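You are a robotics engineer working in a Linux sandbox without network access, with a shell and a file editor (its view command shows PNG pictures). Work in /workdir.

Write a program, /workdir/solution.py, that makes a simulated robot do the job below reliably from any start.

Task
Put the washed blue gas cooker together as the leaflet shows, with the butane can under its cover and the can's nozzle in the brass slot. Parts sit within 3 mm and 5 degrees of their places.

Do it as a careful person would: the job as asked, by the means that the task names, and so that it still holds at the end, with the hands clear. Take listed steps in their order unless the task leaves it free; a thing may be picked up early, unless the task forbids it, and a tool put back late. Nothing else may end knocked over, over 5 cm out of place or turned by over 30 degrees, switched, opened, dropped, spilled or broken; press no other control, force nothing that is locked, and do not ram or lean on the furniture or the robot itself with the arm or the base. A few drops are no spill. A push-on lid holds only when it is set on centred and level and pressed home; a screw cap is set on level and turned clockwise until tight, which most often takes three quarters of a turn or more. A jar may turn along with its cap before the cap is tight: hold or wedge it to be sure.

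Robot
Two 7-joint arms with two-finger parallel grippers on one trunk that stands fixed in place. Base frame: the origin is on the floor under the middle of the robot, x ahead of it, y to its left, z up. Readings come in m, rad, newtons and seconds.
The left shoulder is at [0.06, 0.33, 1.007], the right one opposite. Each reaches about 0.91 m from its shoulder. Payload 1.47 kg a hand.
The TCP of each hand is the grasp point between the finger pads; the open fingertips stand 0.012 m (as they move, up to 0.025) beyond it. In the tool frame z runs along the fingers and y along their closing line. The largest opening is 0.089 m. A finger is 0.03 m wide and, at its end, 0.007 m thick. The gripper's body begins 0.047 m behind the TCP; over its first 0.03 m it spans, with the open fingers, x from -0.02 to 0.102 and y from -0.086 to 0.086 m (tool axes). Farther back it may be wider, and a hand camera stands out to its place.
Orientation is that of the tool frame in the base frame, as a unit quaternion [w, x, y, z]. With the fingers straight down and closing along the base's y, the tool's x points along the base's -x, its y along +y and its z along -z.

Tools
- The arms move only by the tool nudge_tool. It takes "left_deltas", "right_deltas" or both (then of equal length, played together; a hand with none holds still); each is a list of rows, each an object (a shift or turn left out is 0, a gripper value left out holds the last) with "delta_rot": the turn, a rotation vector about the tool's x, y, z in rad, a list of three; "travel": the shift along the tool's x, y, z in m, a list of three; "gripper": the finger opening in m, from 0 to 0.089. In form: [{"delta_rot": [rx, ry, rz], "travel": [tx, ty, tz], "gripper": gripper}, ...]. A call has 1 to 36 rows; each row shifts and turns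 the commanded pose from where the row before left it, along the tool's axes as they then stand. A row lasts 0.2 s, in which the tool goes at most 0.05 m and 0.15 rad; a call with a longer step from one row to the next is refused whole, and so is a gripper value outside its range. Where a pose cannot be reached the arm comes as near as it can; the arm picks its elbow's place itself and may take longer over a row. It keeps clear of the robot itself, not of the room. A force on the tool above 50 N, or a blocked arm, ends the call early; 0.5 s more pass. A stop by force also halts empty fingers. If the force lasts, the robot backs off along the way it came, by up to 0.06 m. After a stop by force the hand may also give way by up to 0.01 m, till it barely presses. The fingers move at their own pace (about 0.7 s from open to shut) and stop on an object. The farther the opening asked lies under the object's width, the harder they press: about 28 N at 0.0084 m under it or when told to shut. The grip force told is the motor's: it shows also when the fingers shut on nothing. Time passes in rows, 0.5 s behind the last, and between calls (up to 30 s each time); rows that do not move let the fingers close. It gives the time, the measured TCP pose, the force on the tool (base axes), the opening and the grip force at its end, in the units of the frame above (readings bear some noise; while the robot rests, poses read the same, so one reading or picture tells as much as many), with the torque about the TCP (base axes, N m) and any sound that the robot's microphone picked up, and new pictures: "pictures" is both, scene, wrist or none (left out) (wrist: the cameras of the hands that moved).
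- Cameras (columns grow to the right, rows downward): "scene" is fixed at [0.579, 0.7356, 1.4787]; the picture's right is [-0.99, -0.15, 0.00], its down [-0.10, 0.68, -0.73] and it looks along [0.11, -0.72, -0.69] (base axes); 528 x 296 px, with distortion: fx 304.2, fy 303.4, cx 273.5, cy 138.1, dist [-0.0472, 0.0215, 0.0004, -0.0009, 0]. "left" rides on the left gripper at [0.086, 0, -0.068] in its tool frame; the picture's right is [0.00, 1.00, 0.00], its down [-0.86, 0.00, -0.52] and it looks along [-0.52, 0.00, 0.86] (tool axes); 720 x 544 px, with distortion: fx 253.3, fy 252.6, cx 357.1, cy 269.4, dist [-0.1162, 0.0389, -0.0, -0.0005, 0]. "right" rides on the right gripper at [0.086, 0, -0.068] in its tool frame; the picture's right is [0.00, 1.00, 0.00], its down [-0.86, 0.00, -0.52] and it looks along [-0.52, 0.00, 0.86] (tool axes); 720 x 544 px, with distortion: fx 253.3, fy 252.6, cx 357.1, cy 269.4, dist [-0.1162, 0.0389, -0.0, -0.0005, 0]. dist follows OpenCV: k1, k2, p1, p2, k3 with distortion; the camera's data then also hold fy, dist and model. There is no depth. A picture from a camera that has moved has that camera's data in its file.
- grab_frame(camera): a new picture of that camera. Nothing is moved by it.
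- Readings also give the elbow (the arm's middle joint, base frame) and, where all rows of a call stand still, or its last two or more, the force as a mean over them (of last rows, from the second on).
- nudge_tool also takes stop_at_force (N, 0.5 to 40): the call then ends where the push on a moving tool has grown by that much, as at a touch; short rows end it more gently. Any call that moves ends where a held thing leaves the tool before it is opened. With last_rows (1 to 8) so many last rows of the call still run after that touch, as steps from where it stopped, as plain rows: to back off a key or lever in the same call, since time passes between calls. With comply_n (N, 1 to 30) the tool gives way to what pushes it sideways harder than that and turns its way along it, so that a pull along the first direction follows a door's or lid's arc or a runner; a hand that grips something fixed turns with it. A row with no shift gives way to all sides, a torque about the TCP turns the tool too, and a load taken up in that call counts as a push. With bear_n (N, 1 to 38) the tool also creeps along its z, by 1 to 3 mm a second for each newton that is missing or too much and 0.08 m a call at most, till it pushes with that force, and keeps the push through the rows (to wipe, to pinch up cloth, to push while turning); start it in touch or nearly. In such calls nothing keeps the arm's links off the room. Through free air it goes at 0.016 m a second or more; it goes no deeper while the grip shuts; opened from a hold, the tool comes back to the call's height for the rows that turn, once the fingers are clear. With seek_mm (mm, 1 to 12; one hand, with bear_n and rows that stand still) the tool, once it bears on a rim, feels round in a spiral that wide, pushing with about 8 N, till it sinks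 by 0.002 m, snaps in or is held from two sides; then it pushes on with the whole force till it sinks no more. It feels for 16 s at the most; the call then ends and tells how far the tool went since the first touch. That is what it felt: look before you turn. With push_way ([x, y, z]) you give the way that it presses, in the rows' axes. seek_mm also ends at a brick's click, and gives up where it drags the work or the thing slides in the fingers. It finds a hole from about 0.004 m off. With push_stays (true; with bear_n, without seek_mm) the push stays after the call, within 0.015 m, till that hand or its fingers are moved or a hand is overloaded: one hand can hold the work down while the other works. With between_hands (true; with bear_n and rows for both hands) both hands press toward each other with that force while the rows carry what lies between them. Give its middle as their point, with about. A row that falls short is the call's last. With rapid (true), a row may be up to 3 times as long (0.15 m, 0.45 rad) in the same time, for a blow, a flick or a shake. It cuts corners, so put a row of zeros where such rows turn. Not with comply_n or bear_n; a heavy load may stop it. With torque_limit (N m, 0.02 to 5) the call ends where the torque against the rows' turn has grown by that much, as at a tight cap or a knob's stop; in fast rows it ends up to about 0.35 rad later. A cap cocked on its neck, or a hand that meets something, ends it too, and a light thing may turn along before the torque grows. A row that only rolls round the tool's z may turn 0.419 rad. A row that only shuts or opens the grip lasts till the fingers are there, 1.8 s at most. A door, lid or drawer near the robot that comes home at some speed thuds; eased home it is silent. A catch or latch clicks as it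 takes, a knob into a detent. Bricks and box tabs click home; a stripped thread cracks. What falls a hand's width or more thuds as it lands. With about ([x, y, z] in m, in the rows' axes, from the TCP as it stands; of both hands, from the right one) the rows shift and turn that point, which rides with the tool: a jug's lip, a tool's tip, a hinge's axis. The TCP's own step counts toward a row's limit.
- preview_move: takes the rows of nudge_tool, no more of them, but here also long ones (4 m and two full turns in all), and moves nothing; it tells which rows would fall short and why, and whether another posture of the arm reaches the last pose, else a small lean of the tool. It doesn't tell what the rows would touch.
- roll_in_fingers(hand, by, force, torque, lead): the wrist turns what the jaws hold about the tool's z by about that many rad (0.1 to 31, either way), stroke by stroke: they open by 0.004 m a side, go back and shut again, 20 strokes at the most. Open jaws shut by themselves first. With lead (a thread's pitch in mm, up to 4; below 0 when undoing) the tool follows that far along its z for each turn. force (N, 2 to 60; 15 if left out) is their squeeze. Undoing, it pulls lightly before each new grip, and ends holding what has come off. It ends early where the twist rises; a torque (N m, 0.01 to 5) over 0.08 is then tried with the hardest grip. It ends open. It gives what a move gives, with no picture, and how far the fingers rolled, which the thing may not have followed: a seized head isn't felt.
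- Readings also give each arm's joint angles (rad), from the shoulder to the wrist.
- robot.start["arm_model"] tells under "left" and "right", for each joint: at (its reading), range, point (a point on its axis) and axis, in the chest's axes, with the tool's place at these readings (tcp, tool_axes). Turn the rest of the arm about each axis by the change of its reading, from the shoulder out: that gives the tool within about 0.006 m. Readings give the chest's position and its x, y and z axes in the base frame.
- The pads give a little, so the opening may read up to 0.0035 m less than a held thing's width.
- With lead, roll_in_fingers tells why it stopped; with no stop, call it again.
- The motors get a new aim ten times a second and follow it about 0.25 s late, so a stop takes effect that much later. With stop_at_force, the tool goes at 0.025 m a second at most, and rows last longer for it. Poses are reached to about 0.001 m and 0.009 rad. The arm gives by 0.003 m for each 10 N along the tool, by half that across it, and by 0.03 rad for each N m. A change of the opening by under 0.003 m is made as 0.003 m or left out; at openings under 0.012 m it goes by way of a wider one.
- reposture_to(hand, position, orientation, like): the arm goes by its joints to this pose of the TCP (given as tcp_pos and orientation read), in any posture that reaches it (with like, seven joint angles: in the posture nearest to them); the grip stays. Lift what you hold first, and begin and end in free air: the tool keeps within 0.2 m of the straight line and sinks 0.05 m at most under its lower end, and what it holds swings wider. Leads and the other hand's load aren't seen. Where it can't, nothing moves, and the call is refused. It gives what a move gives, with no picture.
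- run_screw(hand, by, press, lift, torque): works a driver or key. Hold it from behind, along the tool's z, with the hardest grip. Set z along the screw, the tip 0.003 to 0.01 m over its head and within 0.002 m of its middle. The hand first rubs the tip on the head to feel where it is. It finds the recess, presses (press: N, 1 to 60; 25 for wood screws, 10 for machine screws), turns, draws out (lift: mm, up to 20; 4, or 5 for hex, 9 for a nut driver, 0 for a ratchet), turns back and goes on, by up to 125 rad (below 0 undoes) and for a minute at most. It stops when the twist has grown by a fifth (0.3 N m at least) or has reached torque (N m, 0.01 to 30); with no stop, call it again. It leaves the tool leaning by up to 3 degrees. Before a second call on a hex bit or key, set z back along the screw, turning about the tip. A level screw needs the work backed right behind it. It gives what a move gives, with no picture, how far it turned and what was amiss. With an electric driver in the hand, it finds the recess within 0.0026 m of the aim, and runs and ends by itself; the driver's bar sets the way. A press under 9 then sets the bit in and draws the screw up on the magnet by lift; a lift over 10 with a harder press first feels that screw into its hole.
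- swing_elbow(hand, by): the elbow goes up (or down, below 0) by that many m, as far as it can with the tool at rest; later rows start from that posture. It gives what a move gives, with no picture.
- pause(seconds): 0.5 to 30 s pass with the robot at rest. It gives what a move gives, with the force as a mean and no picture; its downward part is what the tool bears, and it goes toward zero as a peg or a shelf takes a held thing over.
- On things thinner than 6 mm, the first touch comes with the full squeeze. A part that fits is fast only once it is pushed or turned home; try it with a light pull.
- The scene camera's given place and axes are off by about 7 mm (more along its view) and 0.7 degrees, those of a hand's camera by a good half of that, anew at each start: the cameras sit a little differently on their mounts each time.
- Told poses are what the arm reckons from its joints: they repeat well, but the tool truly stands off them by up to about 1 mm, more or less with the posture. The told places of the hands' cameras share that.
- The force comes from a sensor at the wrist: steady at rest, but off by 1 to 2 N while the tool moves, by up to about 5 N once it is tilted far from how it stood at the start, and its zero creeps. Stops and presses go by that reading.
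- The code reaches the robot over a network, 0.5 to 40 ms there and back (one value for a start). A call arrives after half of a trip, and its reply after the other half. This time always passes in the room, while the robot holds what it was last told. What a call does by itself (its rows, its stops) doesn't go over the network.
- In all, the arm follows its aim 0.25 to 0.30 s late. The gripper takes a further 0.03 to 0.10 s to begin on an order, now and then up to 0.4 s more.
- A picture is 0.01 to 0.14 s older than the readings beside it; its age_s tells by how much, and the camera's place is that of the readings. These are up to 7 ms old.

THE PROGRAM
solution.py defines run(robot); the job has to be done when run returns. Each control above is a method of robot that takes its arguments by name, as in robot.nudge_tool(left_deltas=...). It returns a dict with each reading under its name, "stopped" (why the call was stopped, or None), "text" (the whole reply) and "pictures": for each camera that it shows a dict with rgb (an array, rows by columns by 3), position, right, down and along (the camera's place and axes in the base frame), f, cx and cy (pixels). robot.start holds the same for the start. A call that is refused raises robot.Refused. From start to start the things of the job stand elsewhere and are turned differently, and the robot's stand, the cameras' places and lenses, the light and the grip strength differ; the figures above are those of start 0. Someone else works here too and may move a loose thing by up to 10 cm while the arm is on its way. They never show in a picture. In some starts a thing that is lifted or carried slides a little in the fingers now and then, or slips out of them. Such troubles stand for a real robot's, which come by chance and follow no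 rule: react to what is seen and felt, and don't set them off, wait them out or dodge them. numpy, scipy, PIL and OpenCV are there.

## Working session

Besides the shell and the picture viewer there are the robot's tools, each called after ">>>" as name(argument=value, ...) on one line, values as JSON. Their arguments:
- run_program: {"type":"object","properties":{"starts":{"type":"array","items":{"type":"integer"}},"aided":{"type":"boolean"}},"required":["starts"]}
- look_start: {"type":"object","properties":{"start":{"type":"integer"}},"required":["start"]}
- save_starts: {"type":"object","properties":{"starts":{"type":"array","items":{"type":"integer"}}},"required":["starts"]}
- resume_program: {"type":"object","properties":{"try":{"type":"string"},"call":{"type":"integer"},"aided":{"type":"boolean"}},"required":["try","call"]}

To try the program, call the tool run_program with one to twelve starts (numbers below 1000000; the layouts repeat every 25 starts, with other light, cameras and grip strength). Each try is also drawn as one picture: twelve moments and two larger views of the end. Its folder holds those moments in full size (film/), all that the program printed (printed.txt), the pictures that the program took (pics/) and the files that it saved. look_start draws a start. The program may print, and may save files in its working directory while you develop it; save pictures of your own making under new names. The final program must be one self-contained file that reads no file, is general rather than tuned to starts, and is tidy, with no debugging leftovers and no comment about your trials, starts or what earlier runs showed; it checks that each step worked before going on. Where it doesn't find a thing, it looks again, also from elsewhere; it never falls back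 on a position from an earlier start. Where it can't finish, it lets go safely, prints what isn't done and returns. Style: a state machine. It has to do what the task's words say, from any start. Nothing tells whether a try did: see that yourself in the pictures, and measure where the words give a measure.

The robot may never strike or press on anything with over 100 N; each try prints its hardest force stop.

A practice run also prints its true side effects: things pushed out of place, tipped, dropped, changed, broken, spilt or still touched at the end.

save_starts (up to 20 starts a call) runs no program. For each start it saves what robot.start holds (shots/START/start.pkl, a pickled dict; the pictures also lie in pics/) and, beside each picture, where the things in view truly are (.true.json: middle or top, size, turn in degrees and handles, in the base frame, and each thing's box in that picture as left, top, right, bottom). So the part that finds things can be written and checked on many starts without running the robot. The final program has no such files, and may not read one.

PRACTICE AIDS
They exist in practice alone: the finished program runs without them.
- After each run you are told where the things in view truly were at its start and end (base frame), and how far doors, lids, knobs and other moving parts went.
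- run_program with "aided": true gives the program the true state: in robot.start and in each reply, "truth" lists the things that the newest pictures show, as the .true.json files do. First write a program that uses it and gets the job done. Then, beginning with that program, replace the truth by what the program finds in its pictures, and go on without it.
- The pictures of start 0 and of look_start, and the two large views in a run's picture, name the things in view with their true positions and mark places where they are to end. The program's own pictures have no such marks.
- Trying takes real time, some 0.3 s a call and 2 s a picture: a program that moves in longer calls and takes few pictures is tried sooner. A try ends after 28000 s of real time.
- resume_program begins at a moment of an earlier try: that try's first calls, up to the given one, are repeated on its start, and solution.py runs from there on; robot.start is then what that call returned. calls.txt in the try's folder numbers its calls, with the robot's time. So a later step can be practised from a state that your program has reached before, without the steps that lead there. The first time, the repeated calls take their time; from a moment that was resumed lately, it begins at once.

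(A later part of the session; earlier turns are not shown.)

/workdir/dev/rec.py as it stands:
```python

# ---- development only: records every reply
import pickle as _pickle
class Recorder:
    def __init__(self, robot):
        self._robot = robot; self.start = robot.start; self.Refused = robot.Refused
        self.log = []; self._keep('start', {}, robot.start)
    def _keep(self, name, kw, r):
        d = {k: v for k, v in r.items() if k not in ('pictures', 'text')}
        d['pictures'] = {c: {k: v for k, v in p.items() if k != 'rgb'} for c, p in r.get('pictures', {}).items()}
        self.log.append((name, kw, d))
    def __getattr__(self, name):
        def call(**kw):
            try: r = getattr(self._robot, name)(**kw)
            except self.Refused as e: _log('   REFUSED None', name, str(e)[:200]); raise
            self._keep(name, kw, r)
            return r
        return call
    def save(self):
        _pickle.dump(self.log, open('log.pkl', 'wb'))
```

```bash
cd /workdir && ls && ls src src_v24 dev && cat dev/build.sh && wc -l src/*.py && diff -r src src_v24 | wc -l
```

```text
dev
dev.log
pics
runs
shots
solution.py
solution_v24.py.txt
src
src_bak_2055
src_v24
start0
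v
dev:
b1.py
ba.py
brief.py
build.sh
calls.py
cv.py
data.py
e1.py
e2.py
e3.py
ed.py
env.py
ex.py
exp_cover.py
f1.py
f2.py
f3.py
h1.py
h2.py
hook.py
hs.py
hv.py
joint.pkl
jt.py
lay.py
lib.py
m1.py
m2.py
m3.py
m4.py
m5.py
mock.py
mont.py
ns.py
p1.py
p2.py
p3.py
p4.py
par.sh
pm.py
po.py
pr1.py
probe.py
rec.py
rv.py
s1.py
sub.py
t1.py
t_kin.py
u1.py
var1.py
var2.py
x2.py
x_hop.py
xlib.py

src:
a_geom.py
b_kin.py
c_shapes.py
d_models.py
e_fit.py
f_find.py
g_plan.py
h_arm.py
i_job.py

src_v24:
a_geom.py
b_kin.py
c_shapes.py
d_models.py
e_fit.py
f_find.py
g_plan.py
h_arm.py
i_job.py
#!/bin/bash
cd /workdir; if [ "$1" = final ]; then cat src/*.py > solution.py; else cat src/*.py dev/rec.py dev/hook.py $1 > solution.py; fi; python -c "import solution"
   108 src/a_geom.py
   101 src/b_kin.py
   175 src/c_shapes.py
   188 src/d_models.py
   258 src/e_fit.py
   284 src/f_find.py
   393 src/g_plan.py
   102 src/h_arm.py
   559 src/i_job.py
  2168 total
209
```

```bash
cd /workdir && cat src/g_plan.py
```

```text
# ---------------------------------------------------------------------------------------------- planning

STANDOFF = 70 * MM
OVERLOOK, HOVER = 40 * MM, 10 * MM
CLEARANCE = 18 * MM
ELBOW_ROOM = 0.225    # between a forearm and the column of the other arm
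Obstacle = collections.namedtuple("Obstacle", "shape pose margin worry")
Transfer = collections.namedtuple("Transfer", "cost part hand grip pick spot hand_over", defaults=(None, False))


class World:
    """Where the things are, and which parts sit on the cooker."""

    def __init__(self):
        self.poses, self.seated = {}, []
        self.cooker = BODY.shape    # the body and the seated parts as one shape
        self.stance = None          # how high and how level the body stands

    def seat(self, part):
        return self.poses[BODY] @ part.seat

    def shape(self, thing):
        return self.cooker if thing is BODY else thing.shape

    def set_seated(self, parts):
        back = inverse(self.poses[BODY])
        self.seated = list(parts)
        self.cooker = Shape(BODY.shape.solids + [Placed(solid, back @ self.poses[part])
                                                 for part in self.seated for solid in part.shape.solids])

    def with_part(self, part, T, seated=False):
        """A copy of the world in which the part lies elsewhere.  The body takes along what sits on it."""
        other = copy.copy(self)
        riders = {rider: T @ inverse(self.poses[BODY]) @ self.poses[rider] for rider in self.seated if part is BODY}
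        other.poses, other.seated = {**self.poses, **riders, part: T}, self.seated + [part] * seated
        return other

    def without(self, thing):
        """A copy of the world that lacks the thing and, with the body, all that sits on it."""
        other, gone = copy.copy(self), (thing, *self.seated) if thing is BODY else (thing,)
        other.poses = {t: T for t, T in self.poses.items() if t not in gone}
        other.seated = [t for t in self.seated if t not in gone]
        return other

    @property
    def table(self):
        return self.poses[BOARD][2, 3] - BOARD_THICKNESS

    def over(self, thing, solid, spots, margin=0.0):
        """Which spots of the floor plan lie within the outline of a level box of the thing."""
        T = self.poses[thing] @ solid.frame
        return (np.abs((spots - T[:2, 3]) @ T[:2, :2]) < solid.half[:2] + margin).all(-1)

    def on_table(self, spots):
        """Which spots lie on the board or on the table close round it, but not at the leaflet."""
        x, y = np.moveaxis((spots - self.poses[BOARD][:2, 3]) @ self.poses[BOARD][:2, :2], -1, 0)
        return (x > -0.23) & (x < np.where(np.abs(y) < 0.33, 0.18, 0.28)) & (np.abs(y) < 0.58)

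    def ground(self, spots):
        """The height of what a thing would lie on at each spot: the table, the board, or the cooker's bay or deck."""
        height = self.table + BOARD_THICKNESS * self.over(BOARD, BOARD.shape.solids[0], spots)
        for solid, top in zip(BODY.shape.solids[1::-1] if BODY in self.poses else (), (BAY_FLOOR, DECK)):
            height = np.where(self.over(BODY, solid, spots), self.poses[BODY][2, 3] + top * MM, height)
        return height

    def on_cooker(self, spots, margin=0.0):
        return BODY in self.poses and self.over(BODY, BODY.shape.solids[1], spots, margin)

    def squarely_on_board(self, body, margin):
        return self.over(BOARD, BOARD.shape.solids[0], apply(body, FEET)[:, :2], -margin).all()

    def landed(self, thing, T, sight):
        """The pose slid along the line of sight till the thing just touches something; None if that is far."""
        ways = moved([T] * 33, np.outer(np.linspace(-16, 16, 33) * MM, sight))
        space = room(self.obstacles(thing)[1:], carried(ways, part_balls(thing, np.eye(4)))).min(1)
        touching = np.flatnonzero((space[:-1] < 0) & (space[1:] >= 0))
        return ways[touching[np.abs(touching - 16).argmin()]] if len(touching) else None

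    def steadiness(self, thing, T):
        """One if the thing would stay in this pose, less if it would tip over, nought if it is sunk in or afloat."""
        points = apply(T, thing.shape.skin)
        space = room(self.obstacles(thing)[1:], np.c_[points, np.zeros(len(points))][:, None]).min(1)
        if abs(space.min()) > 4 * MM:
            return 0.0
        feet = cv2.convexHull((points[space < space.min() + 4 * MM, :2] / MM).astype(np.float32))
        middle = apply(T, thing.shape.middle)[:2] / MM
        return 1.0 if cv2.pointPolygonTest(feet, tuple(middle), True) > -5 else 0.65

    def others(self, *things):
        """The shapes and poses that may hide the given things."""
        things += tuple(self.seated) if BODY in things else ()
        return [(t.shape, T) for t, T in self.poses.items() if t not in things and t is not BOARD]

    def obstacles(self, *without, give=0.0):
        """All that the hand has to keep off, the leaflet first.  It may brush the cooker and its parts by give."""
        board = self.poses[BOARD]
        found = [Obstacle(LEAFLET, board, 5 * MM, 2)] + [Obstacle(flat, board, MM, 0) for flat in (BOARD.shape, TABLE)]
        for thing, T in self.poses.items():
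            if thing is not BOARD and thing not in without:
                fixed = thing is BODY or thing in self.seated
                found.append(Obstacle(thing.shape, T, 0.2 * MM - give if fixed else 2.5 * MM, 0.5 if fixed else 2))
        return found


def room(obstacles, spheres, far=0.03):
    """For each set of balls (sets by balls by x, y, z, radius), the room left to each obstacle."""
    points, radii = spheres[..., :3].reshape(-1, 3), spheres[..., 3].ravel()
    least = np.full((len(spheres), len(obstacles)), far)
    for k, (shape, T, _, _) in enumerate(obstacles):
        local = apply(inverse(T), points)
        near = np.flatnonzero((np.abs(local - shape.middle) - (shape.high - shape.low) / 2).max(1) < far + radii)
        if len(near):
            np.minimum.at(least[:, k], near // spheres.shape[1], shape.distance(local[near]) - radii[near])
    return least


def carried(poses, spheres):
    """The balls as they stand at each of the poses."""
    points = np.einsum("nij,pj->npi", poses[:, :3, :3], spheres[:, :3]) + poses[:, None, :3, 3]
    return np.concatenate([points, np.broadcast_to(spheres[:, 3:], (*points.shape[:2], 1))], 2)


def part_balls(part, held):
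    """Points all over a held part, in the tool's frame."""
    points = apply(held, part.shape.skin[::2])
    return np.c_[points, np.zeros(len(points))]


def crowding(obstacles, spheres):
    """A cost for each set of balls: infinite where they touch something, nought where they have room."""
    spare = room(obstacles, spheres) - [o.margin for o in obstacles]
    cost = (np.clip(1 - spare / (10 * MM), 0, 1) ** 2 * [o.worry for o in obstacles]).sum(1)
    return np.where((spare < 0).any(1), np.inf, cost)


def moved(poses, shifts):
    poses = np.array(poses)
    poses[:, :3, 3] += shifts
    return poses


class Planner:
    """Chooses hands, grips and paths that are in reach and keep the hand off everything."""

    def __init__(self, chains):
        self.chains = chains

    def other(self, hand):
        return next(other for other in self.chains if other != hand)

    def effort(self, hand, tools, obstacles):
        """The strain of each tool pose; infinite where it is out of reach or the forearm would hit something."""
        chain = self.chains[hand]
        cost = np.full(len(tools), np.inf)
        near = np.flatnonzero(np.linalg.norm(tools[:, :3, 3] - 0.2 * tools[:, :3, 2] - chain.shoulder, axis=1) < 0.76)
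        if len(near):
            q, cost[near] = chain.postures(tools[near])
            joints = chain.forward(q)[3]
            forearm = joints[:, 3, None] + (joints[:, 5] - joints[:, 3])[:, None] * np.linspace(0, 1, 5)[:, None]
            cost[near] += crowding(obstacles, np.concatenate([forearm, np.full((len(q), 5, 1), 0.07)], 2))
            column = self.chains[self.other(hand)].shoulder
            spare = np.linalg.norm((forearm - column)[..., :2], axis=2).min(1) - ELBOW_ROOM
            cost[near] += np.where(spare < 0, np.inf, 15 * np.maximum(0.05 - spare, 0))
        return cost

    def strokes(self, hand, tools, shifts, openings, obstacles):
        """The cost of each straight stroke from a tool pose by its shift.  The fingers go from the first of their
        two openings to the second before the stroke."""
        cost = np.zeros(len(tools))
        for end in (0, 1):
            live = np.flatnonzero(np.isfinite(cost))
            cost[live] += self.effort(hand, moved(tools[live], shifts[live] * end), obstacles) / 2
        worst = np.zeros(len(tools))
        for pair in {tuple(row) for row in openings}:
            for opening, share in ((pair[0], 0), (pair[1], 0), (pair[1], 0.25), (pair[1], 0.6), (pair[1], 1)):
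                live = np.flatnonzero(np.isfinite(cost + worst) & (openings == pair).all(1))
                if len(live):
                    spheres = carried(moved(tools[live], shifts[live] * share), hand_balls(opening))
                    worst[live] = np.maximum(worst[live], crowding(obstacles, spheres))
        return cost + worst

    def picks(self, world, hand, part, grips):
        """Tool poses and costs, grips by turns, for taking the part where it lies."""
        T = world.poses[part]
        tools = np.array([T @ part.turns @ grip.tool for grip in grips])
        openings = np.repeat([(grip.width, grip.wide) for grip in grips], len(part.turns), 0)
        flat = tools.reshape(-1, 4, 4)
        cost = self.strokes(hand, flat, -STANDOFF * flat[:, :3, 2], openings, world.obstacles(part))
        live = np.flatnonzero(np.isfinite(cost))
        cost[live] += self.effort(hand, moved(flat[live], 0.04 * Z), world.obstacles(part)) / 4
        return tools, cost.reshape(len(grips), -1)

    def places(self, world, hand, part, grips, spot, held=None):
        """Tool poses and costs, grips by turns, for putting the part on the spot, or on its seat if that is None.
        held is the part's pose in the tool's frame, once that has been measured."""
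        goal = world.seat(part) if spot is None else spot
        tools = np.array([goal @ part.turns @ (grip.tool if held is None else inverse(held)) for grip in grips])
        openings = np.repeat([(grip.width, grip.loose) for grip in grips], len(part.turns), 0)
        flat = tools.reshape(-1, 4, 4)
        rise = np.tile(Z * (part.entry + OVERLOOK), (len(flat), 1))
        obstacles = world.obstacles(part, give=0 if held is None else 2 * MM)
        cost = self.strokes(hand, flat, rise, openings, obstacles) + 3 * flat[:, 2, 1] ** 2
        return tools, cost.reshape(len(grips), -1)

    def grasps(self, world, part, shunned=(), among=None):
        """All the hands and grips that can take the part where it lies, each at its best turn.
        Grasps like the shunned ones come at a higher cost."""
        found = []
        for hand in self.chains:
            grips = part.grips if among is None else among[hand]
            if grips:
                tools, cost = self.picks(world, hand, part, grips)
                for earlier in shunned:
                    cost += 1.5 * (np.abs(tools[..., :3, :3] - earlier[:3, :3]).max((2, 3)) < 0.5)
                found += [Transfer(row.min() + grip.cost, part, hand, grip, turns[row.argmin()])
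                          for grip, turns, row in zip(grips, tools, cost) if np.isfinite(row.min())]
        return found

    def transfer(self, world, grasps, spot=None):
        """The best of the grasps for taking their part to the spot, or to its seat; None if none will do."""
        found = []
        for hand in {grasp.hand for grasp in grasps}:
            mine = [grasp for grasp in grasps if grasp.hand == hand]
            costs = self.places(world, hand, mine[0].part, [grasp.grip for grasp in mine], spot)[1].min(1)
            found += [grasp._replace(cost=grasp.cost + cost, spot=spot)
                      for grasp, cost in zip(mine, costs) if np.isfinite(cost)]
        return min(found, key=lambda option: option.cost, default=None)

    def relay(self, world, part, grasps):
        """A transfer to a free spot of the board from which the part can then be taken to its seat, or None."""
        seating = {hand: [grip for grip, row in zip(part.grips, self.places(world, hand, part, part.grips, None)[1])
                          if np.isfinite(row.min())] for hand in self.chains}
        found = []
        for spot in free_spots(world, part)[:160]:
            there = world.with_part(part, spot)
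            second = self.transfer(there, self.grasps(there, part, among=seating))
            first = second and self.transfer(world, grasps, spot)
            if first:
                found.append(first._replace(cost=first.cost + second.cost))
                if len(found) > 4 or found[-1].cost < 3:
                    break
        return min(found, key=lambda option: option.cost, default=None)

    def meeting(self, world, task, held):
        """The tool pose in which the part can be offered to the other hand, and that hand's transfer; or None."""
        part, taker = task.part, self.other(task.hand)
        seating = np.minimum(self.places(world, taker, part, part.grips, None)[1].min(1), 3)
        giver = [Obstacle(whole_hand(task.grip.loose), np.eye(4), 4 * MM, 2)]
        takes = []
        for grip, cost in zip(part.grips, seating):
            tools = held @ part.turns @ grip.tool
            crowd = np.max([crowding(giver, carried(tools @ pose(-Z * back), hand_balls(opening)))
                            for back, opening in ((0, grip.width), (0, grip.wide), (0.03, grip.wide))], 0)
            takes += [(c + cost + grip.cost, grip, tool) for c, tool in zip(crowd, tools) if np.isfinite(c)]
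        takes = sorted(takes, key=lambda take: take[0])[:12]

        across = Y if task.hand == "right" else -Y
        ways = [rot(Z * azimuth * DEG) @ rot(swing(-Z, across) * lean / 90) @ rot(Z * roll * DEG) @ FINGERS_DOWN
                for azimuth in (-30, 0, 30) for lean in (60, 90) for roll in range(0, 360, 45)]
        offers = np.array([pose(apply(world.poses[BOARD], (-0.08, y, z)), R)
                           for y in (-0.22, 0, 0.22) for z in (0.14, 0.22) for R in ways])
        obstacles = [o._replace(margin=CLEARANCE) for o in world.obstacles(part)]
        openings = np.tile((task.grip.width, task.grip.loose), (len(offers), 1))
        offering = self.strokes(task.hand, offers, -STANDOFF * offers[:, :3, 2], openings, obstacles)
        offering += crowding(obstacles, carried(offers, part_balls(part, held))) + 5 * offers[:, 2, 3]
        offering += world.on_cooker(offers[:, :2, 3], 0.03)
        best = np.argsort(offering)[:min(120, np.isfinite(offering).sum())]
        if not takes or not len(best):
            return None
        tools = np.array([offers[k] @ tool for k in best for _, _, tool in takes])
        openings = np.array([(grip.width, grip.wide) for _ in best for _, grip, _ in takes])
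        cost = self.strokes(taker, tools, -STANDOFF * tools[:, :3, 2], openings, obstacles)
        cost += np.add.outer(offering[best], [take[0] for take in takes]).ravel()
        k = cost.argmin()
        if not np.isfinite(cost[k]):
            return None
        return offers[best[k // len(takes)]], Transfer(cost[k], part, taker, takes[k % len(takes)][1], tools[k])

    def turn_over(self, world, part, shunned):
        """A grasp from which the other hand can take the part over, or None."""
        among = dict.fromkeys(self.chains, part.grips + part.back_grips)
        for grasp in sorted(self.grasps(world, part, shunned, among), key=lambda grasp: grasp.cost)[:6]:
            if self.meeting(world, grasp, inverse(grasp.grip.tool)):
                return grasp._replace(hand_over=True)
        return None

    def seat_cost(self, world, part):
        """How hard it is to put the part on its seat when its turn has come."""
        for earlier in PARTS[:PARTS.index(part)]:
            world = world.with_part(earlier, world.seat(earlier), earlier not in world.seated)
        return min(self.places(world, hand, part, part.grips, None)[1].min() for hand in self.chains)

    def drag(self, world, parts):
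        """The slide of the cooker over the board that best brings the parts' seats within reach, or None."""
        body, outline = world.poses[BODY], part_balls(BODY, np.eye(4))
        loose = [o for o in world.obstacles(BODY, *world.seated) if o.worry]
        best, least = None, min(max(self.seat_cost(world, part) for part in parts), 9) - 1
        for shift in sorted(lattice(0.12, 0.06, 0, step=0.008) * [1, 2, 1], key=np.linalg.norm)[1:]:
            way, price = moved([body] * 5, shift * np.linspace(0.2, 1, 5)[:, None]), 20 * np.linalg.norm(shift)
            if (shift[0] > 0 or price > least or not world.squarely_on_board(way[-1], 2 * MM)
                    or room(loose, carried(way, outline)).min() < 5 * MM):
                continue
            short = world.with_part(BODY, shifted(way[-1], -unit(shift) * 3 * MM))
            price += max(self.seat_cost(short, part) for part in parts)
            for hand in self.chains if price < least else ():
                tools, cost = (a[:, 0] for a in self.picks(world, hand, BODY, BODY.grips))
                cost += self.picks(short, hand, BODY, BODY.grips)[1][:, 0] + [grip.cost for grip in BODY.grips]
                k = cost.argmin()
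                if price + cost[k] < least:
                    best, least = Transfer(cost[k], BODY, hand, BODY.grips[k], tools[k], way[-1]), price + cost[k]
        return best

    def routes(self, hand, start, joints, goal, end, spheres, obstacles):
        """Ways from a pose and its joints to another that keep the balls clear, lowest first.
        Each has three legs: up, across and down."""
        chain = self.chains[hand]
        count = int(max(gap(start, goal)[0] / 0.025, np.abs(end - joints).max() / 0.1)) + 2
        share = np.linspace(0, 1, count)[:, None]
        turns = chain.forward(joints + (end - joints) * share)[0]
        misfit = rotvec(start[:3, :3] @ turns[0].T) * (1 - share) + rotvec(goal[:3, :3] @ turns[-1].T) * share
        turns = rot(misfit) @ turns
        at_ends = np.minimum(room(obstacles, carried(np.array([start, goal]), spheres)), CLEARANCE) - 1.5 * MM
        for height in np.arange(min(start[2, 3], goal[2, 3]), 1.25, 0.015):
            a, b = (np.r_[T[:2, 3], max(T[2, 3], height)] for T in (start, goal))
            easiest, least = None, np.inf
            for pull in (0, 0.03, 0.09):
                points = a + (b - a) * share
                points += unit((chain.shoulder - points) * [1, 1, 0]) * pull * (0.5 + np.sin(math.pi * share))
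                across = [pose(point, R) for point, R in zip(points, turns)]
                legs = line(start, across[0], 0.02), across, line(across[-1], goal, 0.02)
                if least < 2 or any((room(obstacles, carried(np.array(leg), spheres)) < need).any()
                                    for leg, need in zip(legs, (at_ends[0], CLEARANCE, at_ends[1]))):
                    break
                effort = self.effort(hand, np.array(across), obstacles).max() + 10 * pull
                if effort < least:
                    easiest, least = across, effort
            if easiest:
                yield easiest[:1], easiest[1:], [goal]

    def gate(self, world, hand, height, tool, joints):
        """An easy pose over a tool pose, at least at that height, and the joints in which a straight move from the
        given ones ends there.  If need be it is nearer to the shoulder or farther off, and leans less."""
        chain = self.chains[hand]
        inward, rise = unit((chain.shoulder - tool[:3, 3]) * [1, 1, 0]), Z * max(height - tool[2, 3], 0)
        ways = np.array(list(itertools.product(np.arange(-0.1, 0.3, 0.05), (0, 0.5, 1))))
        changes = [np.r_[rise + inward * pull, swing(tool[:3, 2], -Z) * righting] for pull, righting in ways]
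        paths = np.array([[nudged(tool, change * k / 12) for k in range(1, 13)] for change in changes])
        ends, strain = chain.trail(joints, paths)
        gates = paths[:, -1]
        k = np.argmin(np.minimum(strain, 20) + self.effort(hand, gates, world.obstacles()) + np.abs(ways) @ (2, 0.6))
        return gates[k], ends[k] if np.isfinite(strain[k]) else chain.easiest(gates[k])

    def viewpoints(self, world, hands, load, target, distance):
        """Hands and tool poses from which to look at a point from different sides, the best first.
        hands gives a cost for using each hand."""
        tools = np.array([gaze(target, distance, azimuth * DEG, lean * DEG)
                          for azimuth in range(0, 360, 20) for lean in (0, 20, 40, 55)])
        obstacles = [o._replace(margin=0.025) for o in world.obstacles()]
        spheres = np.vstack([hand_balls(WIDE_OPEN), load])
        common = crowding(obstacles, carried(tools, spheres)) + (1 + tools[:, 2, 2]) * 3
        costs = {hand: self.effort(hand, tools, obstacles) + common + hands[hand] for hand in hands}
        hand = min(costs, key=lambda hand: np.sort(np.minimum(costs[hand], 20))[:8].sum())
        cost, eyes = costs[hand], (tools @ NOMINAL_MOUNT)[:, :3, 3]
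        while np.isfinite(cost.min()):
            k = cost.argmin()
            yield hand, tools[k]
            apart = np.linalg.norm(eyes - eyes[k], axis=1) / distance
            cost = np.where(apart < 0.2, np.inf, cost + 6 * np.maximum(0.7 - apart, 0))


def free_spots(world, part):
    """Poses on the board that leave room round the part, the roomy ones near the robot's middle first."""
    board, things = world.poses[BOARD], [o for o in world.obstacles(part) if o.worry]
    ways = [np.eye(4)] + {COVER: [at(turn=90)], CAN: [at(turn=a) @ LYING for a in range(0, 360, 45)]}.get(part, [])
    rated = []
    for way in ways:
        points = apply(way, part.shape.skin)
        low, high = points.min(0), points.max(0)
        way = shifted(way, -np.r_[(low + high)[:2] / 2, low[2]])
        shifts = lattice(*(BOARD.shape.high - (high - low) / 2 - 0.015)[:2], 0, step=0.04)
        spots = board @ moved([way] * len(shifts), shifts)
        space = room(things, carried(spots, part_balls(part, np.eye(4))), 0.06).min(1)
        middles = apply(board, shifts)
        free = (space > 15 * MM) & (world.ground(middles[:, :2]) < middles[:, 2] + MM)
        rated += zip((np.linalg.norm(middles[:, :2], axis=1) - 3 * space + 0.02 * tilt(way))[free], spots[free])
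    return [spot for _, spot in sorted(rated, key=lambda item: item[0])]


def gaze(target, distance, azimuth, lean):
    """The tool pose from which the camera has the target in the clear part of its picture."""
    R = rot(Z * azimuth) @ rot(Y * lean) @ FINGERS_DOWN
    return pose(target - R @ (NOMINAL_MOUNT[:3, 3] + unit([-0.27, 0, 1]) * distance), R)
```

```bash
cd /workdir && cat src/i_job.py
```

```text
# ------------------------------------------------------------------------------------- the state machine

SEARCH_ORDER = (BODY, COVER, CAN, PAN, SUPPORT, RING, CAP, CUP)
MOST_STEPS, MOST_GRASPS, MOST_SEARCHES = 600, 12, 3
MOST_INSERTIONS, MOST_LOCATINGS, MOST_SETBACKS = 4, 4, 4    # in one hold of a part
ABOVE_ALL, HAND_RADIUS = 0.21, 0.11
WIDE_SWING = 0.9


class State(enum.Enum):
    """Each state is carried out by the method of Job that bears its name, and that returns the next state."""
    SURVEY, SEARCH, PLAN, APPROACH, GRASP, DRAG, LIFT, HAND_OVER, CARRY, LOCATE = range(10)
    ALIGN, INSERT, RELEASE, INSPECT, PUT_ASIDE, RECOVER, REVIEW, GIVE_UP, END = range(10, 19)


def centred(tool, pick):
    """The tool's pose, moved along its closing line to the middle of the pick: the pads centre what they take."""
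    return tool @ pose(Y * (inverse(tool) @ pick)[1, 3])


class Job:
    def __init__(self, robot):
        self.arms = {hand: Arm(robot, hand) for hand in ("left", "right")}
        self.planner = Planner({hand: Chain(robot.start, hand) for hand in self.arms})
        self.world = World()
        self.task = None      # the transfer in hand
        self.held = None      # the pose of the held part in the tool's frame
        self.turn = None      # in which of its like turns the held part is to be put down
        self.origin = None    # where the held part was taken from
        self.glimpses = []    # the latest views of the part that is to be taken next
        self.missing = {}     # the things that are lost, and the points where they were last seen
        self.shunned = collections.defaultdict(list)
        self.grasps, self.searches, self.doubts = (collections.Counter() for _ in range(3))
        self.insertions = self.locatings = self.setbacks = 0

    def run(self):
        state, steps = State.SURVEY, 0
        while state is not State.END:
            steps += 1
            if steps > MOST_STEPS or self.setbacks > 2 * MOST_SETBACKS:
                state = State.GIVE_UP
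            try:
                state = self.carry_out(state)
            except Exception as setback:    # whatever went wrong, the hands have to be freed and the scene looked at
                print(f"Setback in {state.name}: {setback}.")
                self.setbacks += 1
                if isinstance(setback, Slip):
                    self.lose_part()
                elif self.task:
                    self.shunned[self.part].append(self.task.pick)
                state = State.END if state is State.GIVE_UP else State.RECOVER

    def carry_out(self, state):
        return getattr(self, state.name.lower())()

    # ---- moving

    @property
    def arm(self):
        return self.arms[self.task.hand]

    @property
    def part(self):
        return self.task.part

    @property
    def deck(self):
        return apply(self.world.poses[BODY], Z * DECK * MM)

    @property
    def target(self):
        """The pose in which the held part is to end."""
        return (self.world.seat(self.part) if self.task.spot is None else self.task.spot) @ self.turn

    def load(self, arm):
        """Points all over what the arm holds, in its tool's frame."""
        return part_balls(self.part, self.held) if self.holds(arm) else np.zeros((1, 4))

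    def holds(self, arm):
        return self.held is not None and arm is self.arm

    def tool_at(self, height, aside=0.0):
        """The tool's pose that has the held part at a height over its target."""
        return shifted(self.target @ inverse(self.held), Z * height + aside)

    def still_over_target(self, height):
        distance, angle = gap(self.arm.pose, self.tool_at(height))
        return distance < 8 * MM and angle < 8 * DEG

    def hop(self, arm, goal):
        """Goes by the joints into the easiest posture for the goal, where there is one."""
        (joints,), (strain,) = self.planner.chains[arm.hand].postures([goal])
        if np.isfinite(strain):
            arm.reposture(goal, joints)

    def glide(self, arm, goal, joints, beside=()):
        """Takes a hand and its load to the goal in straight lines, over all that is in the way.  False if it cannot."""
        spheres = np.vstack([hand_balls(round(arm.opening, 3)), self.load(arm)])
        obstacles = [*self.world.obstacles(), *beside]
        routes = self.planner.routes(arm.hand, arm.aim, arm.joints, goal, joints, spheres, obstacles)
        for legs in itertools.islice(routes, 3):
            if arm.can_follow(sum(legs, [])):
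                for leg in legs:
                    if max(gap(arm.aim, leg[-1])) > 2 * MM:
                        arm.move(leg, LOADED_STEP if self.holds(arm) else FREE_STEP)
                return True
        return False

    def travel(self, arm, goal, beside=()):
        """Takes a hand to the goal.  The other arm makes room first, unless it is among the obstacles beside.
        Long straight moves wind the arm up, so an empty hand makes its wide swings by the joints, high up."""
        for other in self.arms.values():
            if other is not arm and goal is not arm.parking and not beside and not other.parked:
                self.travel(other, other.parking)
        joints = self.planner.chains[arm.hand].easiest(goal)
        near = np.abs(joints - arm.joints)[:5].max() < WIDE_SWING
        if (near or beside or self.holds(arm)) and self.glide(arm, goal, joints, beside):
            return
        high = self.world.table + ABOVE_ALL + max(np.linalg.norm(self.load(arm)[:, :3], axis=1).max(), HAND_RADIUS)
        gate = functools.partial(self.planner.gate, self.world, arm.hand, high)
        if not beside and (arm.pose[2, 3] > high or self.glide(arm, *gate(arm.aim, arm.joints))):
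            arm.reposture(*gate(goal, joints))
        if not self.glide(arm, goal, joints, beside):
            raise NoWay("there is no clear way")

    def withdraw(self, arm, height):
        """Raises the hand, an empty one along its pads; at the end of its reach it comes in toward the shoulder."""
        closing = arm.aim[:3, 1] * (self.held is None)
        top = shifted(arm.aim, unit(Z - closing * closing[2]) * height)
        if arm.follow([top], NEAR_STEP, stop_at_force=10):
            inward = unit((self.planner.chains[arm.hand].shoulder - top[:3, 3]) * [1, 1, 0])
            arm.follow([shifted(top, inward * 0.3 * (top - arm.pose)[2, 3])], NEAR_STEP, stop_at_force=15)

    def close_on(self, arm, grip):
        """Shuts the fingers, and tells whether they have stopped on something of the right width."""
        arm.set_fingers(0)
        return -5 * MM < arm.opening - grip.width < 3.5 * MM

    def lower(self, aside):
        """Lowers the held part till it bears on something.  Returns its height over the target."""
        self.arm.follow([self.tool_at(-9 * MM, aside)], TOUCH_STEP, stop_at_force=self.part.push)
        return (self.arm.pose - self.tool_at(0))[2, 3]

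    def feel_in(self):
        """Lowers the held part onto its seat.  Where it catches, it is tried again a little aside: the cover along its
        length till its ends are over the blocks, else the way it is pushed, or in a spiral.  Returns its height."""
        arm, part = self.arm, self.part
        arm.rest()
        unloaded, centre, height = arm.force, 0.0, self.lower(0.0)
        for probe, lengthwise in enumerate((-1, -2, -3, 1, -4, 2, -5, 3)):
            if not part.caught * (0.6 if probe < 2 else 1) < height < part.entry + 6 * MM:
                break
            arm.rest()
            here, push = (arm.pose - self.tool_at(height))[:3, 3], (arm.force - unloaded) * [1, 1, 0]
            if part is COVER and height > part.entry / 2:
                aside = centre = self.world.poses[BODY][:3, 1] * lengthwise * 1.3 * MM
            elif np.linalg.norm(push) > 0.7:
                aside = here + unit(push) * 0.8 * MM
            else:
                radius = math.sqrt(probe * self.insertions) * 0.75 * MM
                aside = centre + rot(Z * 2.4 * (probe + 8 * self.insertions)) @ X * radius
            arm.follow([self.tool_at(height + 1.5 * MM, way) for way in (here, aside)], TOUCH_STEP, stop_at_force=6)
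            height = self.lower(aside)
        return height

    # ---- looking

    def look(self, arm):
        """A picture from a hand.  If that holds a part, the picture also tells how the part sits in it."""
        view = arm.look()
        if self.holds(arm):
            fit = fit_held(self.part, self.held, self.world, view)
            if arm.opening < max(self.task.grip.width - 8 * MM, 1.5 * MM) and fit.merit < 0.5:
                raise Slip(f"the {self.part.name} is not in the hand")
            if fit.merit > (0.45 if fit.dazzled else 0.25):
                self.held = inverse(view.tool) @ fit.pose
            view.add_screen(self.part.shape, view.tool @ self.held)
        return view

    def look_at(self, point, distance, count):
        """Pictures of a point from different sides, taken by the loaded hand if there is one."""
        arms = list(self.arms.values()) if self.held is None else [self.arm]
        hands, load, views = {arm.hand: 25 * arm.glare for arm in arms}, self.load(arms[0]), []
        for hand, tool in self.planner.viewpoints(self.world, hands, load, point, distance + load[:, 2].max()):
            with contextlib.suppress(NoWay):
                self.travel(self.arms[hand], tool)
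                views.append(self.look(self.arms[hand]))
            if len(views) == count:
                break
        return views

    def verify(self, thing, views, spans=(4, 2)):
        """The thing's fit right where it is thought to be."""
        return fit_pose(self.world.shape(thing), self.world.poses[thing], views, self.world.others(thing), spans, SNUG)

    def note(self, thing, fit):
        """Takes a new sighting into the world, or counts the thing as lost.  Returns how far it has moved."""
        old = self.world.poses.get(thing)
        if fit is None:
            if old is not None:
                self.missing[thing] = apply(old, thing.shape.middle)
                self.world = self.world if thing is BODY else self.world.without(thing)
            return np.inf
        self.missing.pop(thing, None)
        self.world = self.world.with_part(thing, fit.pose)
        strayed = np.inf if old is None else gap(old, fit.pose)[0]
        if thing is BODY and strayed > 6 * MM:
            self.world.stance = fit.pose
        return strayed

    def track(self, thing, views):
        return self.note(thing, refind(thing, self.world, views)) if views else 0.0

    def cooker_in_doubt(self, view):
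        """Measures the cooker in a picture of the loaded hand.  True if it may not be where it was."""
        fit = fit_cooker(self.world, [view])
        if fit.score > 0.45 and gap(fit.pose, self.world.poses[BODY])[0] < 3.5 * MM:
            self.note(BODY, fit)
            return False
        return self.locatings < MOST_LOCATINGS

    def refresh(self, views, but=None):
        """Finds anew each loose thing that the views show not to be where it was.  True if there was one."""
        changed = False
        for thing in SEARCH_ORDER:
            if thing is not but and thing in self.world.poses and thing not in self.world.seated:
                fit = self.verify(thing, views)
                if fit.seen > 40 and fit.score < 0.25 and not fit.dazzled:
                    changed |= self.track(thing, views) > 5 * MM
        return changed

    def lose_part(self):
        if self.held is not None:
            x, y, _ = apply(self.arm.pose @ self.held, self.part.shape.middle)
            self.missing[self.part] = np.array([x, y, self.world.ground(np.array([x, y])) + 0.01])
            self.held = None

    def seating_error(self, part, views):
        """The part's fit on the cooker, and its miss as a share of what is allowed."""
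        seat, others = self.world.seat(part), self.world.others(part)
        T = self.world.poses.get(part, seat)
        level = min(seat @ part.turns, key=lambda turned: gap(turned, T)[1])
        free = max((fit_pose(part.shape, shifted(level, Z * h * MM), views, others, slack=[5 * MM] * 3 + [0.1] * 3)
                    for h in (0, 5, 12)), key=lambda fit: fit.merit)
        fit = fit_pose(part.shape, level, views, others, slack=ON_THE_FLAT, axes=self.world.poses[BODY][:3, :3])
        fit = fit if fit.score > free.score - 0.08 else free
        distance = np.linalg.norm(apply(fit.pose, part.shape.middle) - apply(seat, part.shape.middle))
        angle = angle_between(fit.pose[:3, 2], seat[:3, 2]) if part.round else gap(fit.pose, level)[1]
        return fit, max(distance / (2.8 * MM), angle / (4 * DEG)) if fit.sure else np.inf

    def accept(self, part, views, least_score=0.5):
        """Counts the part as seated if the views bear that out."""
        fit, error = self.seating_error(part, views)
        seated = error < 1 and fit.score > least_score
        if seated:
            self.note(part, fit)
            self.world.set_seated([*self.world.seated, part])
            print(f"The {part.name} is in place.")
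        return fit, seated

    # ---- states

    def survey(self):
        """Looks over the table with both hands, and finds the board, the cooker and its parts."""
        views, wider = [], 0.06 * self.searches[BOARD]
        self.searches[BOARD] += 1
        self.hop(self.arms["right"], self.arms["right"].parking)
        for arm in self.arms.values():
            mine = []
            for y, azimuth, lean in ((0.36, 10, 15), (0.02, -60, 10), (0.16, 50, 20)):
                point = np.array([0.62, arm.side * y, WORKTOP])
                self.hop(arm, gaze(point, 0.33 + wider, (180 + arm.side * azimuth) * DEG, lean * DEG))
                mine.append(self.look(arm))
            self.hop(arm, arm.parking)
            align_lens(arm.lens, mine)
            views += mine
        board = find_board(views)
        if board is None:
            return State.SURVEY if self.searches[BOARD] < MOST_SEARCHES else State.GIVE_UP
        self.world.poses[BOARD], self.missing = board, dict.fromkeys(SEARCH_ORDER, board[:3, 3])
        for thing in SEARCH_ORDER:
            self.note(thing, find(thing, self.world, views))
            if thing in (BODY, SEARCH_ORDER[-1]):
                calibrate(self.world, views)
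        self.world.stance = self.world.poses.get(BODY)
        return State.PLAN

    def search(self):
        """Looks for a lost thing: first round where it was last seen, then all along the board."""
        thing = min(self.missing, key=lambda thing: (self.searches[thing], SEARCH_ORDER.index(thing)))
        self.searches[thing] += 1
        board, views = self.world.poses[BOARD], []
        sweep = [apply(board, (x, y, 0)) for x in (0, -0.14) for y in (0.38, 0.13, -0.13, -0.38)]
        close_by = [self.missing[thing]], 0.2 + 0.04 * self.searches[thing], 3
        for points, distance, count in (close_by, (sweep[:4], 0.28, 2), (sweep[4:], 0.3, 1)):
            for point in points:
                views += self.look_at(point, distance, count)
            self.refresh(views, but=thing)
            if self.grasps[thing] and thing is not BODY and self.accept(thing, views)[1]:
                break
            fits = [find(thing, self.world, views, toppled) for toppled in (False, True)[:1 + (thing is not BODY)]]
            if any(fits):
                self.note(thing, max(filter(None, fits), key=lambda fit: fit.merit))
                break
        else:
            if self.grasps[thing] and thing is not BODY:
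                self.accept(thing, views, least_score=0.4)
        if thing not in self.missing:
            self.searches[thing] = 0
        return State.PLAN if self.held is None else State.CARRY

    def plan(self):
        """Chooses what to move next, and how."""
        world, planner = self.world, self.planner
        left = [part for part in PARTS if part not in world.seated]
        if not left:
            return State.REVIEW
        part, needed = left[0], {BODY, left[0]} & set(self.missing)
        if any(self.searches[thing] >= MOST_SEARCHES for thing in needed) or self.grasps[part] >= MOST_GRASPS:
            return State.GIVE_UP
        if needed or any(not self.searches[thing] for thing in self.missing):
            return State.SEARCH
        self.task = None
        if CUP in left and self.grasps[BODY] < 3:
            beyond = [later for later in left if planner.seat_cost(world, later) > 3.5]
            self.task = beyond and planner.drag(world, beyond)
        if not self.task:
            grasps = planner.grasps(world, part, self.shunned[part])
            self.task = (planner.transfer(world, grasps) or planner.relay(world, part, grasps)
                         or planner.turn_over(world, part, self.shunned[part]))
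        if self.task:
            return State.APPROACH
        self.doubts[part] += 1
        self.note(part, None)
        return State.SEARCH if self.doubts[part] < MOST_SEARCHES else State.GIVE_UP

    def approach(self):
        """Brings the hand before the part and looks whether all is still as it was."""
        arm, part, pick = self.arm, self.part, self.task.pick
        self.travel(arm, pick @ pose(-STANDOFF * Z))
        views = [self.look(arm)]
        there = self.verify(part, views)
        self.glimpses = views + (self.glimpses[:2] if there.score > 0.3 else [])
        strayed = 0 if there.dazzled else self.track(part, self.glimpses)
        if self.refresh(views, but=part) or strayed > 6 * MM:
            return State.PLAN
        tools = self.world.poses[part] @ part.turns @ self.task.grip.tool
        self.task = self.task._replace(pick=min(tools, key=lambda tool: gap(tool, pick)[1]))
        return State.GRASP if gap(self.task.pick, pick)[1] < 10 * DEG else State.PLAN

    def grasp(self):
        """Feels its way in, looks that the part is between the fingers, and shuts them."""
        arm, part, grip, pick = self.arm, self.part, self.task.grip, self.task.pick
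        self.grasps[part] += 1
        self.glimpses = []
        arm.set_fingers(grip.wide)
        if not arm.follow([pick @ pose(-Z * d) for d in (STANDOFF - 5 * MM, 25 * MM)], NEAR_STEP, stop_at_force=5):
            arm.follow([pick], 0.003, stop_at_force=5)
        there = self.verify(part, [self.look(arm)], (8, 4, 2))
        if there.dazzled or there.score > 0.3 and gap(there.pose, self.world.poses[part])[0] < 6 * MM:
            if gap(arm.pose, pick)[0] < 3 * MM and self.close_on(arm, grip):
                if part is BODY:
                    return State.DRAG
                self.origin = self.world.poses.pop(part)
                self.held = inverse(centred(arm.pose, pick)) @ self.origin
                self.insertions = self.locatings = self.setbacks = 0
                return State.LIFT
            self.shunned[part].append(pick)
            arm.set_fingers(grip.wide)
        arm.follow([pick @ pose(-STANDOFF * Z)], NEAR_STEP, stop_at_force=10)
        arm.set_fingers(WIDE_OPEN)
        self.track(part, [self.look(arm)])
        return State.PLAN

    def drag(self):
        """Slides the cooker nearer by its post."""
        arm, body, start = self.arm, self.world.poses[BODY], self.arm.aim
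        arm.follow([shifted(start, (self.task.spot - body)[:3, 3] * [1, 1, 0])], NEAR_STEP, stop_at_force=25)
        self.world = self.world.with_part(BODY, shifted(body, (arm.pose - start)[:3, 3] * [1, 1, 0]))
        arm.set_fingers(self.task.grip.loose)
        self.withdraw(arm, 0.08)
        arm.set_fingers(WIDE_OPEN)
        self.track(BODY, [self.look(arm)])
        return State.PLAN

    def lift(self):
        """Raises the part, and looks how it sits in the hand."""
        arm = self.arm
        arm.move([shifted(arm.aim, Z * 0.04)], NEAR_STEP, stop_at_force=15)
        self.look(arm)
        return State.CARRY

    def hand_over(self):
        """Passes the part to the other hand, which takes it from its right side."""
        giver, part = self.arm, self.part
        meeting = self.planner.meeting(self.world, self.task, self.held)
        if not meeting:
            return State.PUT_ASIDE
        offer, task = meeting
        taker, held = self.arms[task.hand], self.held
        self.travel(giver, offer)
        self.look(giver)
        if max(np.divide(gap(held, self.held), (5 * MM, 8 * DEG))) > 1:
            return State.HAND_OVER
        hand = whole_hand(round(giver.opening, 3))
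        self.travel(taker, task.pick @ pose(-STANDOFF * Z), [Obstacle(hand, giver.pose, 0, 0)])
        T = giver.pose @ self.held
        fit = fit_pose(part.shape, T, [self.look(taker)], [(hand, giver.pose)], slack=SNUG)
        T = fit.pose if fit.sure else T
        pick = min(T @ part.turns @ task.grip.tool, key=lambda tool: gap(tool, task.pick)[1])
        taker.set_fingers(task.grip.wide)
        stopped = taker.follow([pick @ pose(-Z * (STANDOFF - 5 * MM)), pick], 0.003, stop_at_force=4)
        if stopped or not self.close_on(taker, task.grip):
            raise Setback(f"the {part.name} was not taken over")
        loose, self.task, self.held = self.task.grip.loose, task, inverse(centred(taker.pose, pick)) @ T
        giver.set_fingers(loose)
        giver.move([giver.aim @ pose(-STANDOFF * Z)], NEAR_STEP)
        giver.set_fingers(WIDE_OPEN)
        self.travel(giver, giver.parking, [Obstacle(whole_hand(round(taker.opening, 3)), taker.pose, 0, 0),
                                           Obstacle(part.shape, T, 0, 0)])
        self.look(taker)
        return State.CARRY

    def carry(self):
        """Takes the part high over its target, and looks whether the cooker is still there."""
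        arm, part, task = self.arm, self.part, self.task
        if task.hand_over:
            return State.HAND_OVER
        if task.spot is None and BODY in self.missing:
            return State.SEARCH if self.searches[BODY] < MOST_SEARCHES else State.PUT_ASIDE
        (tools,), (cost,) = self.planner.places(self.world, task.hand, part, [task.grip], task.spot, self.held)
        if cost.min() > task.cost + 4:
            return State.PUT_ASIDE
        swings = np.abs(self.planner.chains[arm.hand].postures(tools)[0] - arm.joints)[:, 4:].sum(1)
        self.turn = part.turns[np.argmin(cost + 0.1 * swings)]
        self.travel(arm, self.tool_at(part.entry + OVERLOOK))
        view = self.look(arm)
        if task.spot is None and self.cooker_in_doubt(view):
            return State.LOCATE
        return State.ALIGN if self.still_over_target(part.entry + OVERLOOK) else State.CARRY

    def locate(self):
        """Finds the cooker anew from farther off, where the held part hides less of it."""
        self.locatings += 1
        self.track(BODY, self.look_at(self.deck, 0.23, 2))
        return State.CARRY

    def align(self):
        """Close over the seat, measures the part and the cooker in one picture."""
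        arm, part = self.arm, self.part
        if self.task.spot is None:
            arm.follow([self.tool_at(part.entry + HOVER)], NEAR_STEP, stop_at_force=5)
            if self.cooker_in_doubt(self.look(arm)):
                return State.LOCATE
            if not self.still_over_target(part.entry + HOVER):
                self.insertions += 1
                return State.CARRY if self.insertions < MOST_INSERTIONS else State.PUT_ASIDE
        return State.INSERT

    def insert(self):
        """Lowers the part onto its target.  The depth that it reaches tells whether it is in."""
        arm, part, seating = self.arm, self.part, self.task.spot is None
        self.insertions += 1
        arm.follow([self.tool_at(part.entry + 4 * MM if seating else 10 * MM)], NEAR_STEP, stop_at_force=5)
        height = self.feel_in() if seating else self.lower(0.0)
        if -8 * MM < height < part.caught if seating else height < 8 * MM:
            return State.RELEASE
        self.withdraw(arm, max(part.entry + HOVER - height, 5 * MM))
        if not seating or self.insertions >= MOST_INSERTIONS:
            return State.PUT_ASIDE
        return State.LOCATE if self.insertions % 2 else State.ALIGN

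    def release(self):
        """Lets go of the part and draws the hand clear."""
        arm, part = self.arm, self.part
        self.world.poses[part], self.held = self.target, None
        arm.set_fingers(self.task.grip.loose)
        self.withdraw(arm, part.entry + OVERLOOK)
        arm.set_fingers(WIDE_OPEN)
        return State.INSPECT

    def inspect(self):
        """Checks that the part lies as it should, from more sides if the first look leaves a doubt."""
        part, views = self.part, [self.look(self.arm)]
        if self.task.spot is not None:
            self.track(part, views)
            return State.PLAN
        for again in (False, True):
            if again:
                views += self.look_at(apply(self.world.seat(part), part.shape.middle), 0.17, 2)
            self.track(BODY, views)
            fit, seated = self.accept(part, views)
            if seated:
                return State.PLAN
        self.note(part, fit if fit.merit > 0.45 else None)
        return State.PLAN

    def put_aside(self):
        """Finds a free spot for a part that cannot be seated as it is held: to lie level or else as it hangs."""
        task, part = self.task, self.part
        self.shunned[part].append(task.pick)
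        level = [*sorted(free_spots(self.world, part), key=lambda spot: gap(spot, self.origin)[0])[:60], self.origin]
        hanging = pose(rotation=task.pick[:3, :3] @ self.held[:3, :3])
        hanging = shifted(hanging, -apply(hanging, part.shape.middle))
        height = self.world.poses[BOARD][2, 3] - lowest(part, hanging) + 10 * MM
        askew = [shifted(hanging, [*apply(spot, part.shape.middle)[:2], height]) for spot in level]
        for spot in level + askew:
            if task.spot is None or gap(spot, task.spot)[0] > 0.03:
                cost = self.planner.places(self.world, task.hand, part, [task.grip], spot, self.held)[1].min()
                if cost < 3:
                    self.task = task._replace(cost=cost, spot=spot, hand_over=False)
                    return State.CARRY
        return State.GIVE_UP

    def recover(self):
        """After a setback: frees the hands, and looks at how things stand now."""
        for arm in self.arms.values():
            if not arm.parked and not self.holds(arm):
                arm.set_fingers(min(arm.opening + 0.012, WIDE_OPEN))
                arm.follow([arm.aim @ pose(-0.04 * Z)], NEAR_STEP, stop_at_force=10)
                arm.set_fingers(WIDE_OPEN)
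                self.refresh([self.look(arm)])
        if self.held is None:
            return State.PLAN if BOARD in self.world.poses else State.SURVEY
        self.withdraw(self.arm, 0.02)
        self.look(self.arm)
        return State.CARRY if self.setbacks % MOST_SETBACKS else State.PUT_ASIDE

    def review(self):
        """Looks the finished cooker over and clears the hands."""
        views = self.look_at(self.deck, 0.24, 2)
        self.track(BODY, views)
        for part in (SUPPORT, CAP, COVER):
            fit, error = self.seating_error(part, views)
            if error > 1.6:
                self.world.set_seated(other for other in self.world.seated if other is not part)
                self.note(part, None)
                return State.PLAN
        for arm in self.arms.values():
            self.travel(arm, arm.parking)
        print("The cooker is put together.")
        return State.END

    def give_up(self):
        """Sets down what is held, clears the hands and tells what is not done."""
        print("Not done:", ", ".join(part.name for part in PARTS if part not in self.world.seated) or "the last check")
        if self.held is not None:
            arm = self.arm
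            drop = lowest(self.part, arm.pose @ self.held) - self.world.table
            self.held = None
            arm.follow([shifted(arm.aim, -Z * drop)], 0.003, stop_at_force=4)
            arm.set_fingers(self.task.grip.loose)
            self.withdraw(arm, 0.1)
        return State.END


def run(robot):
    Job(robot).run()
```

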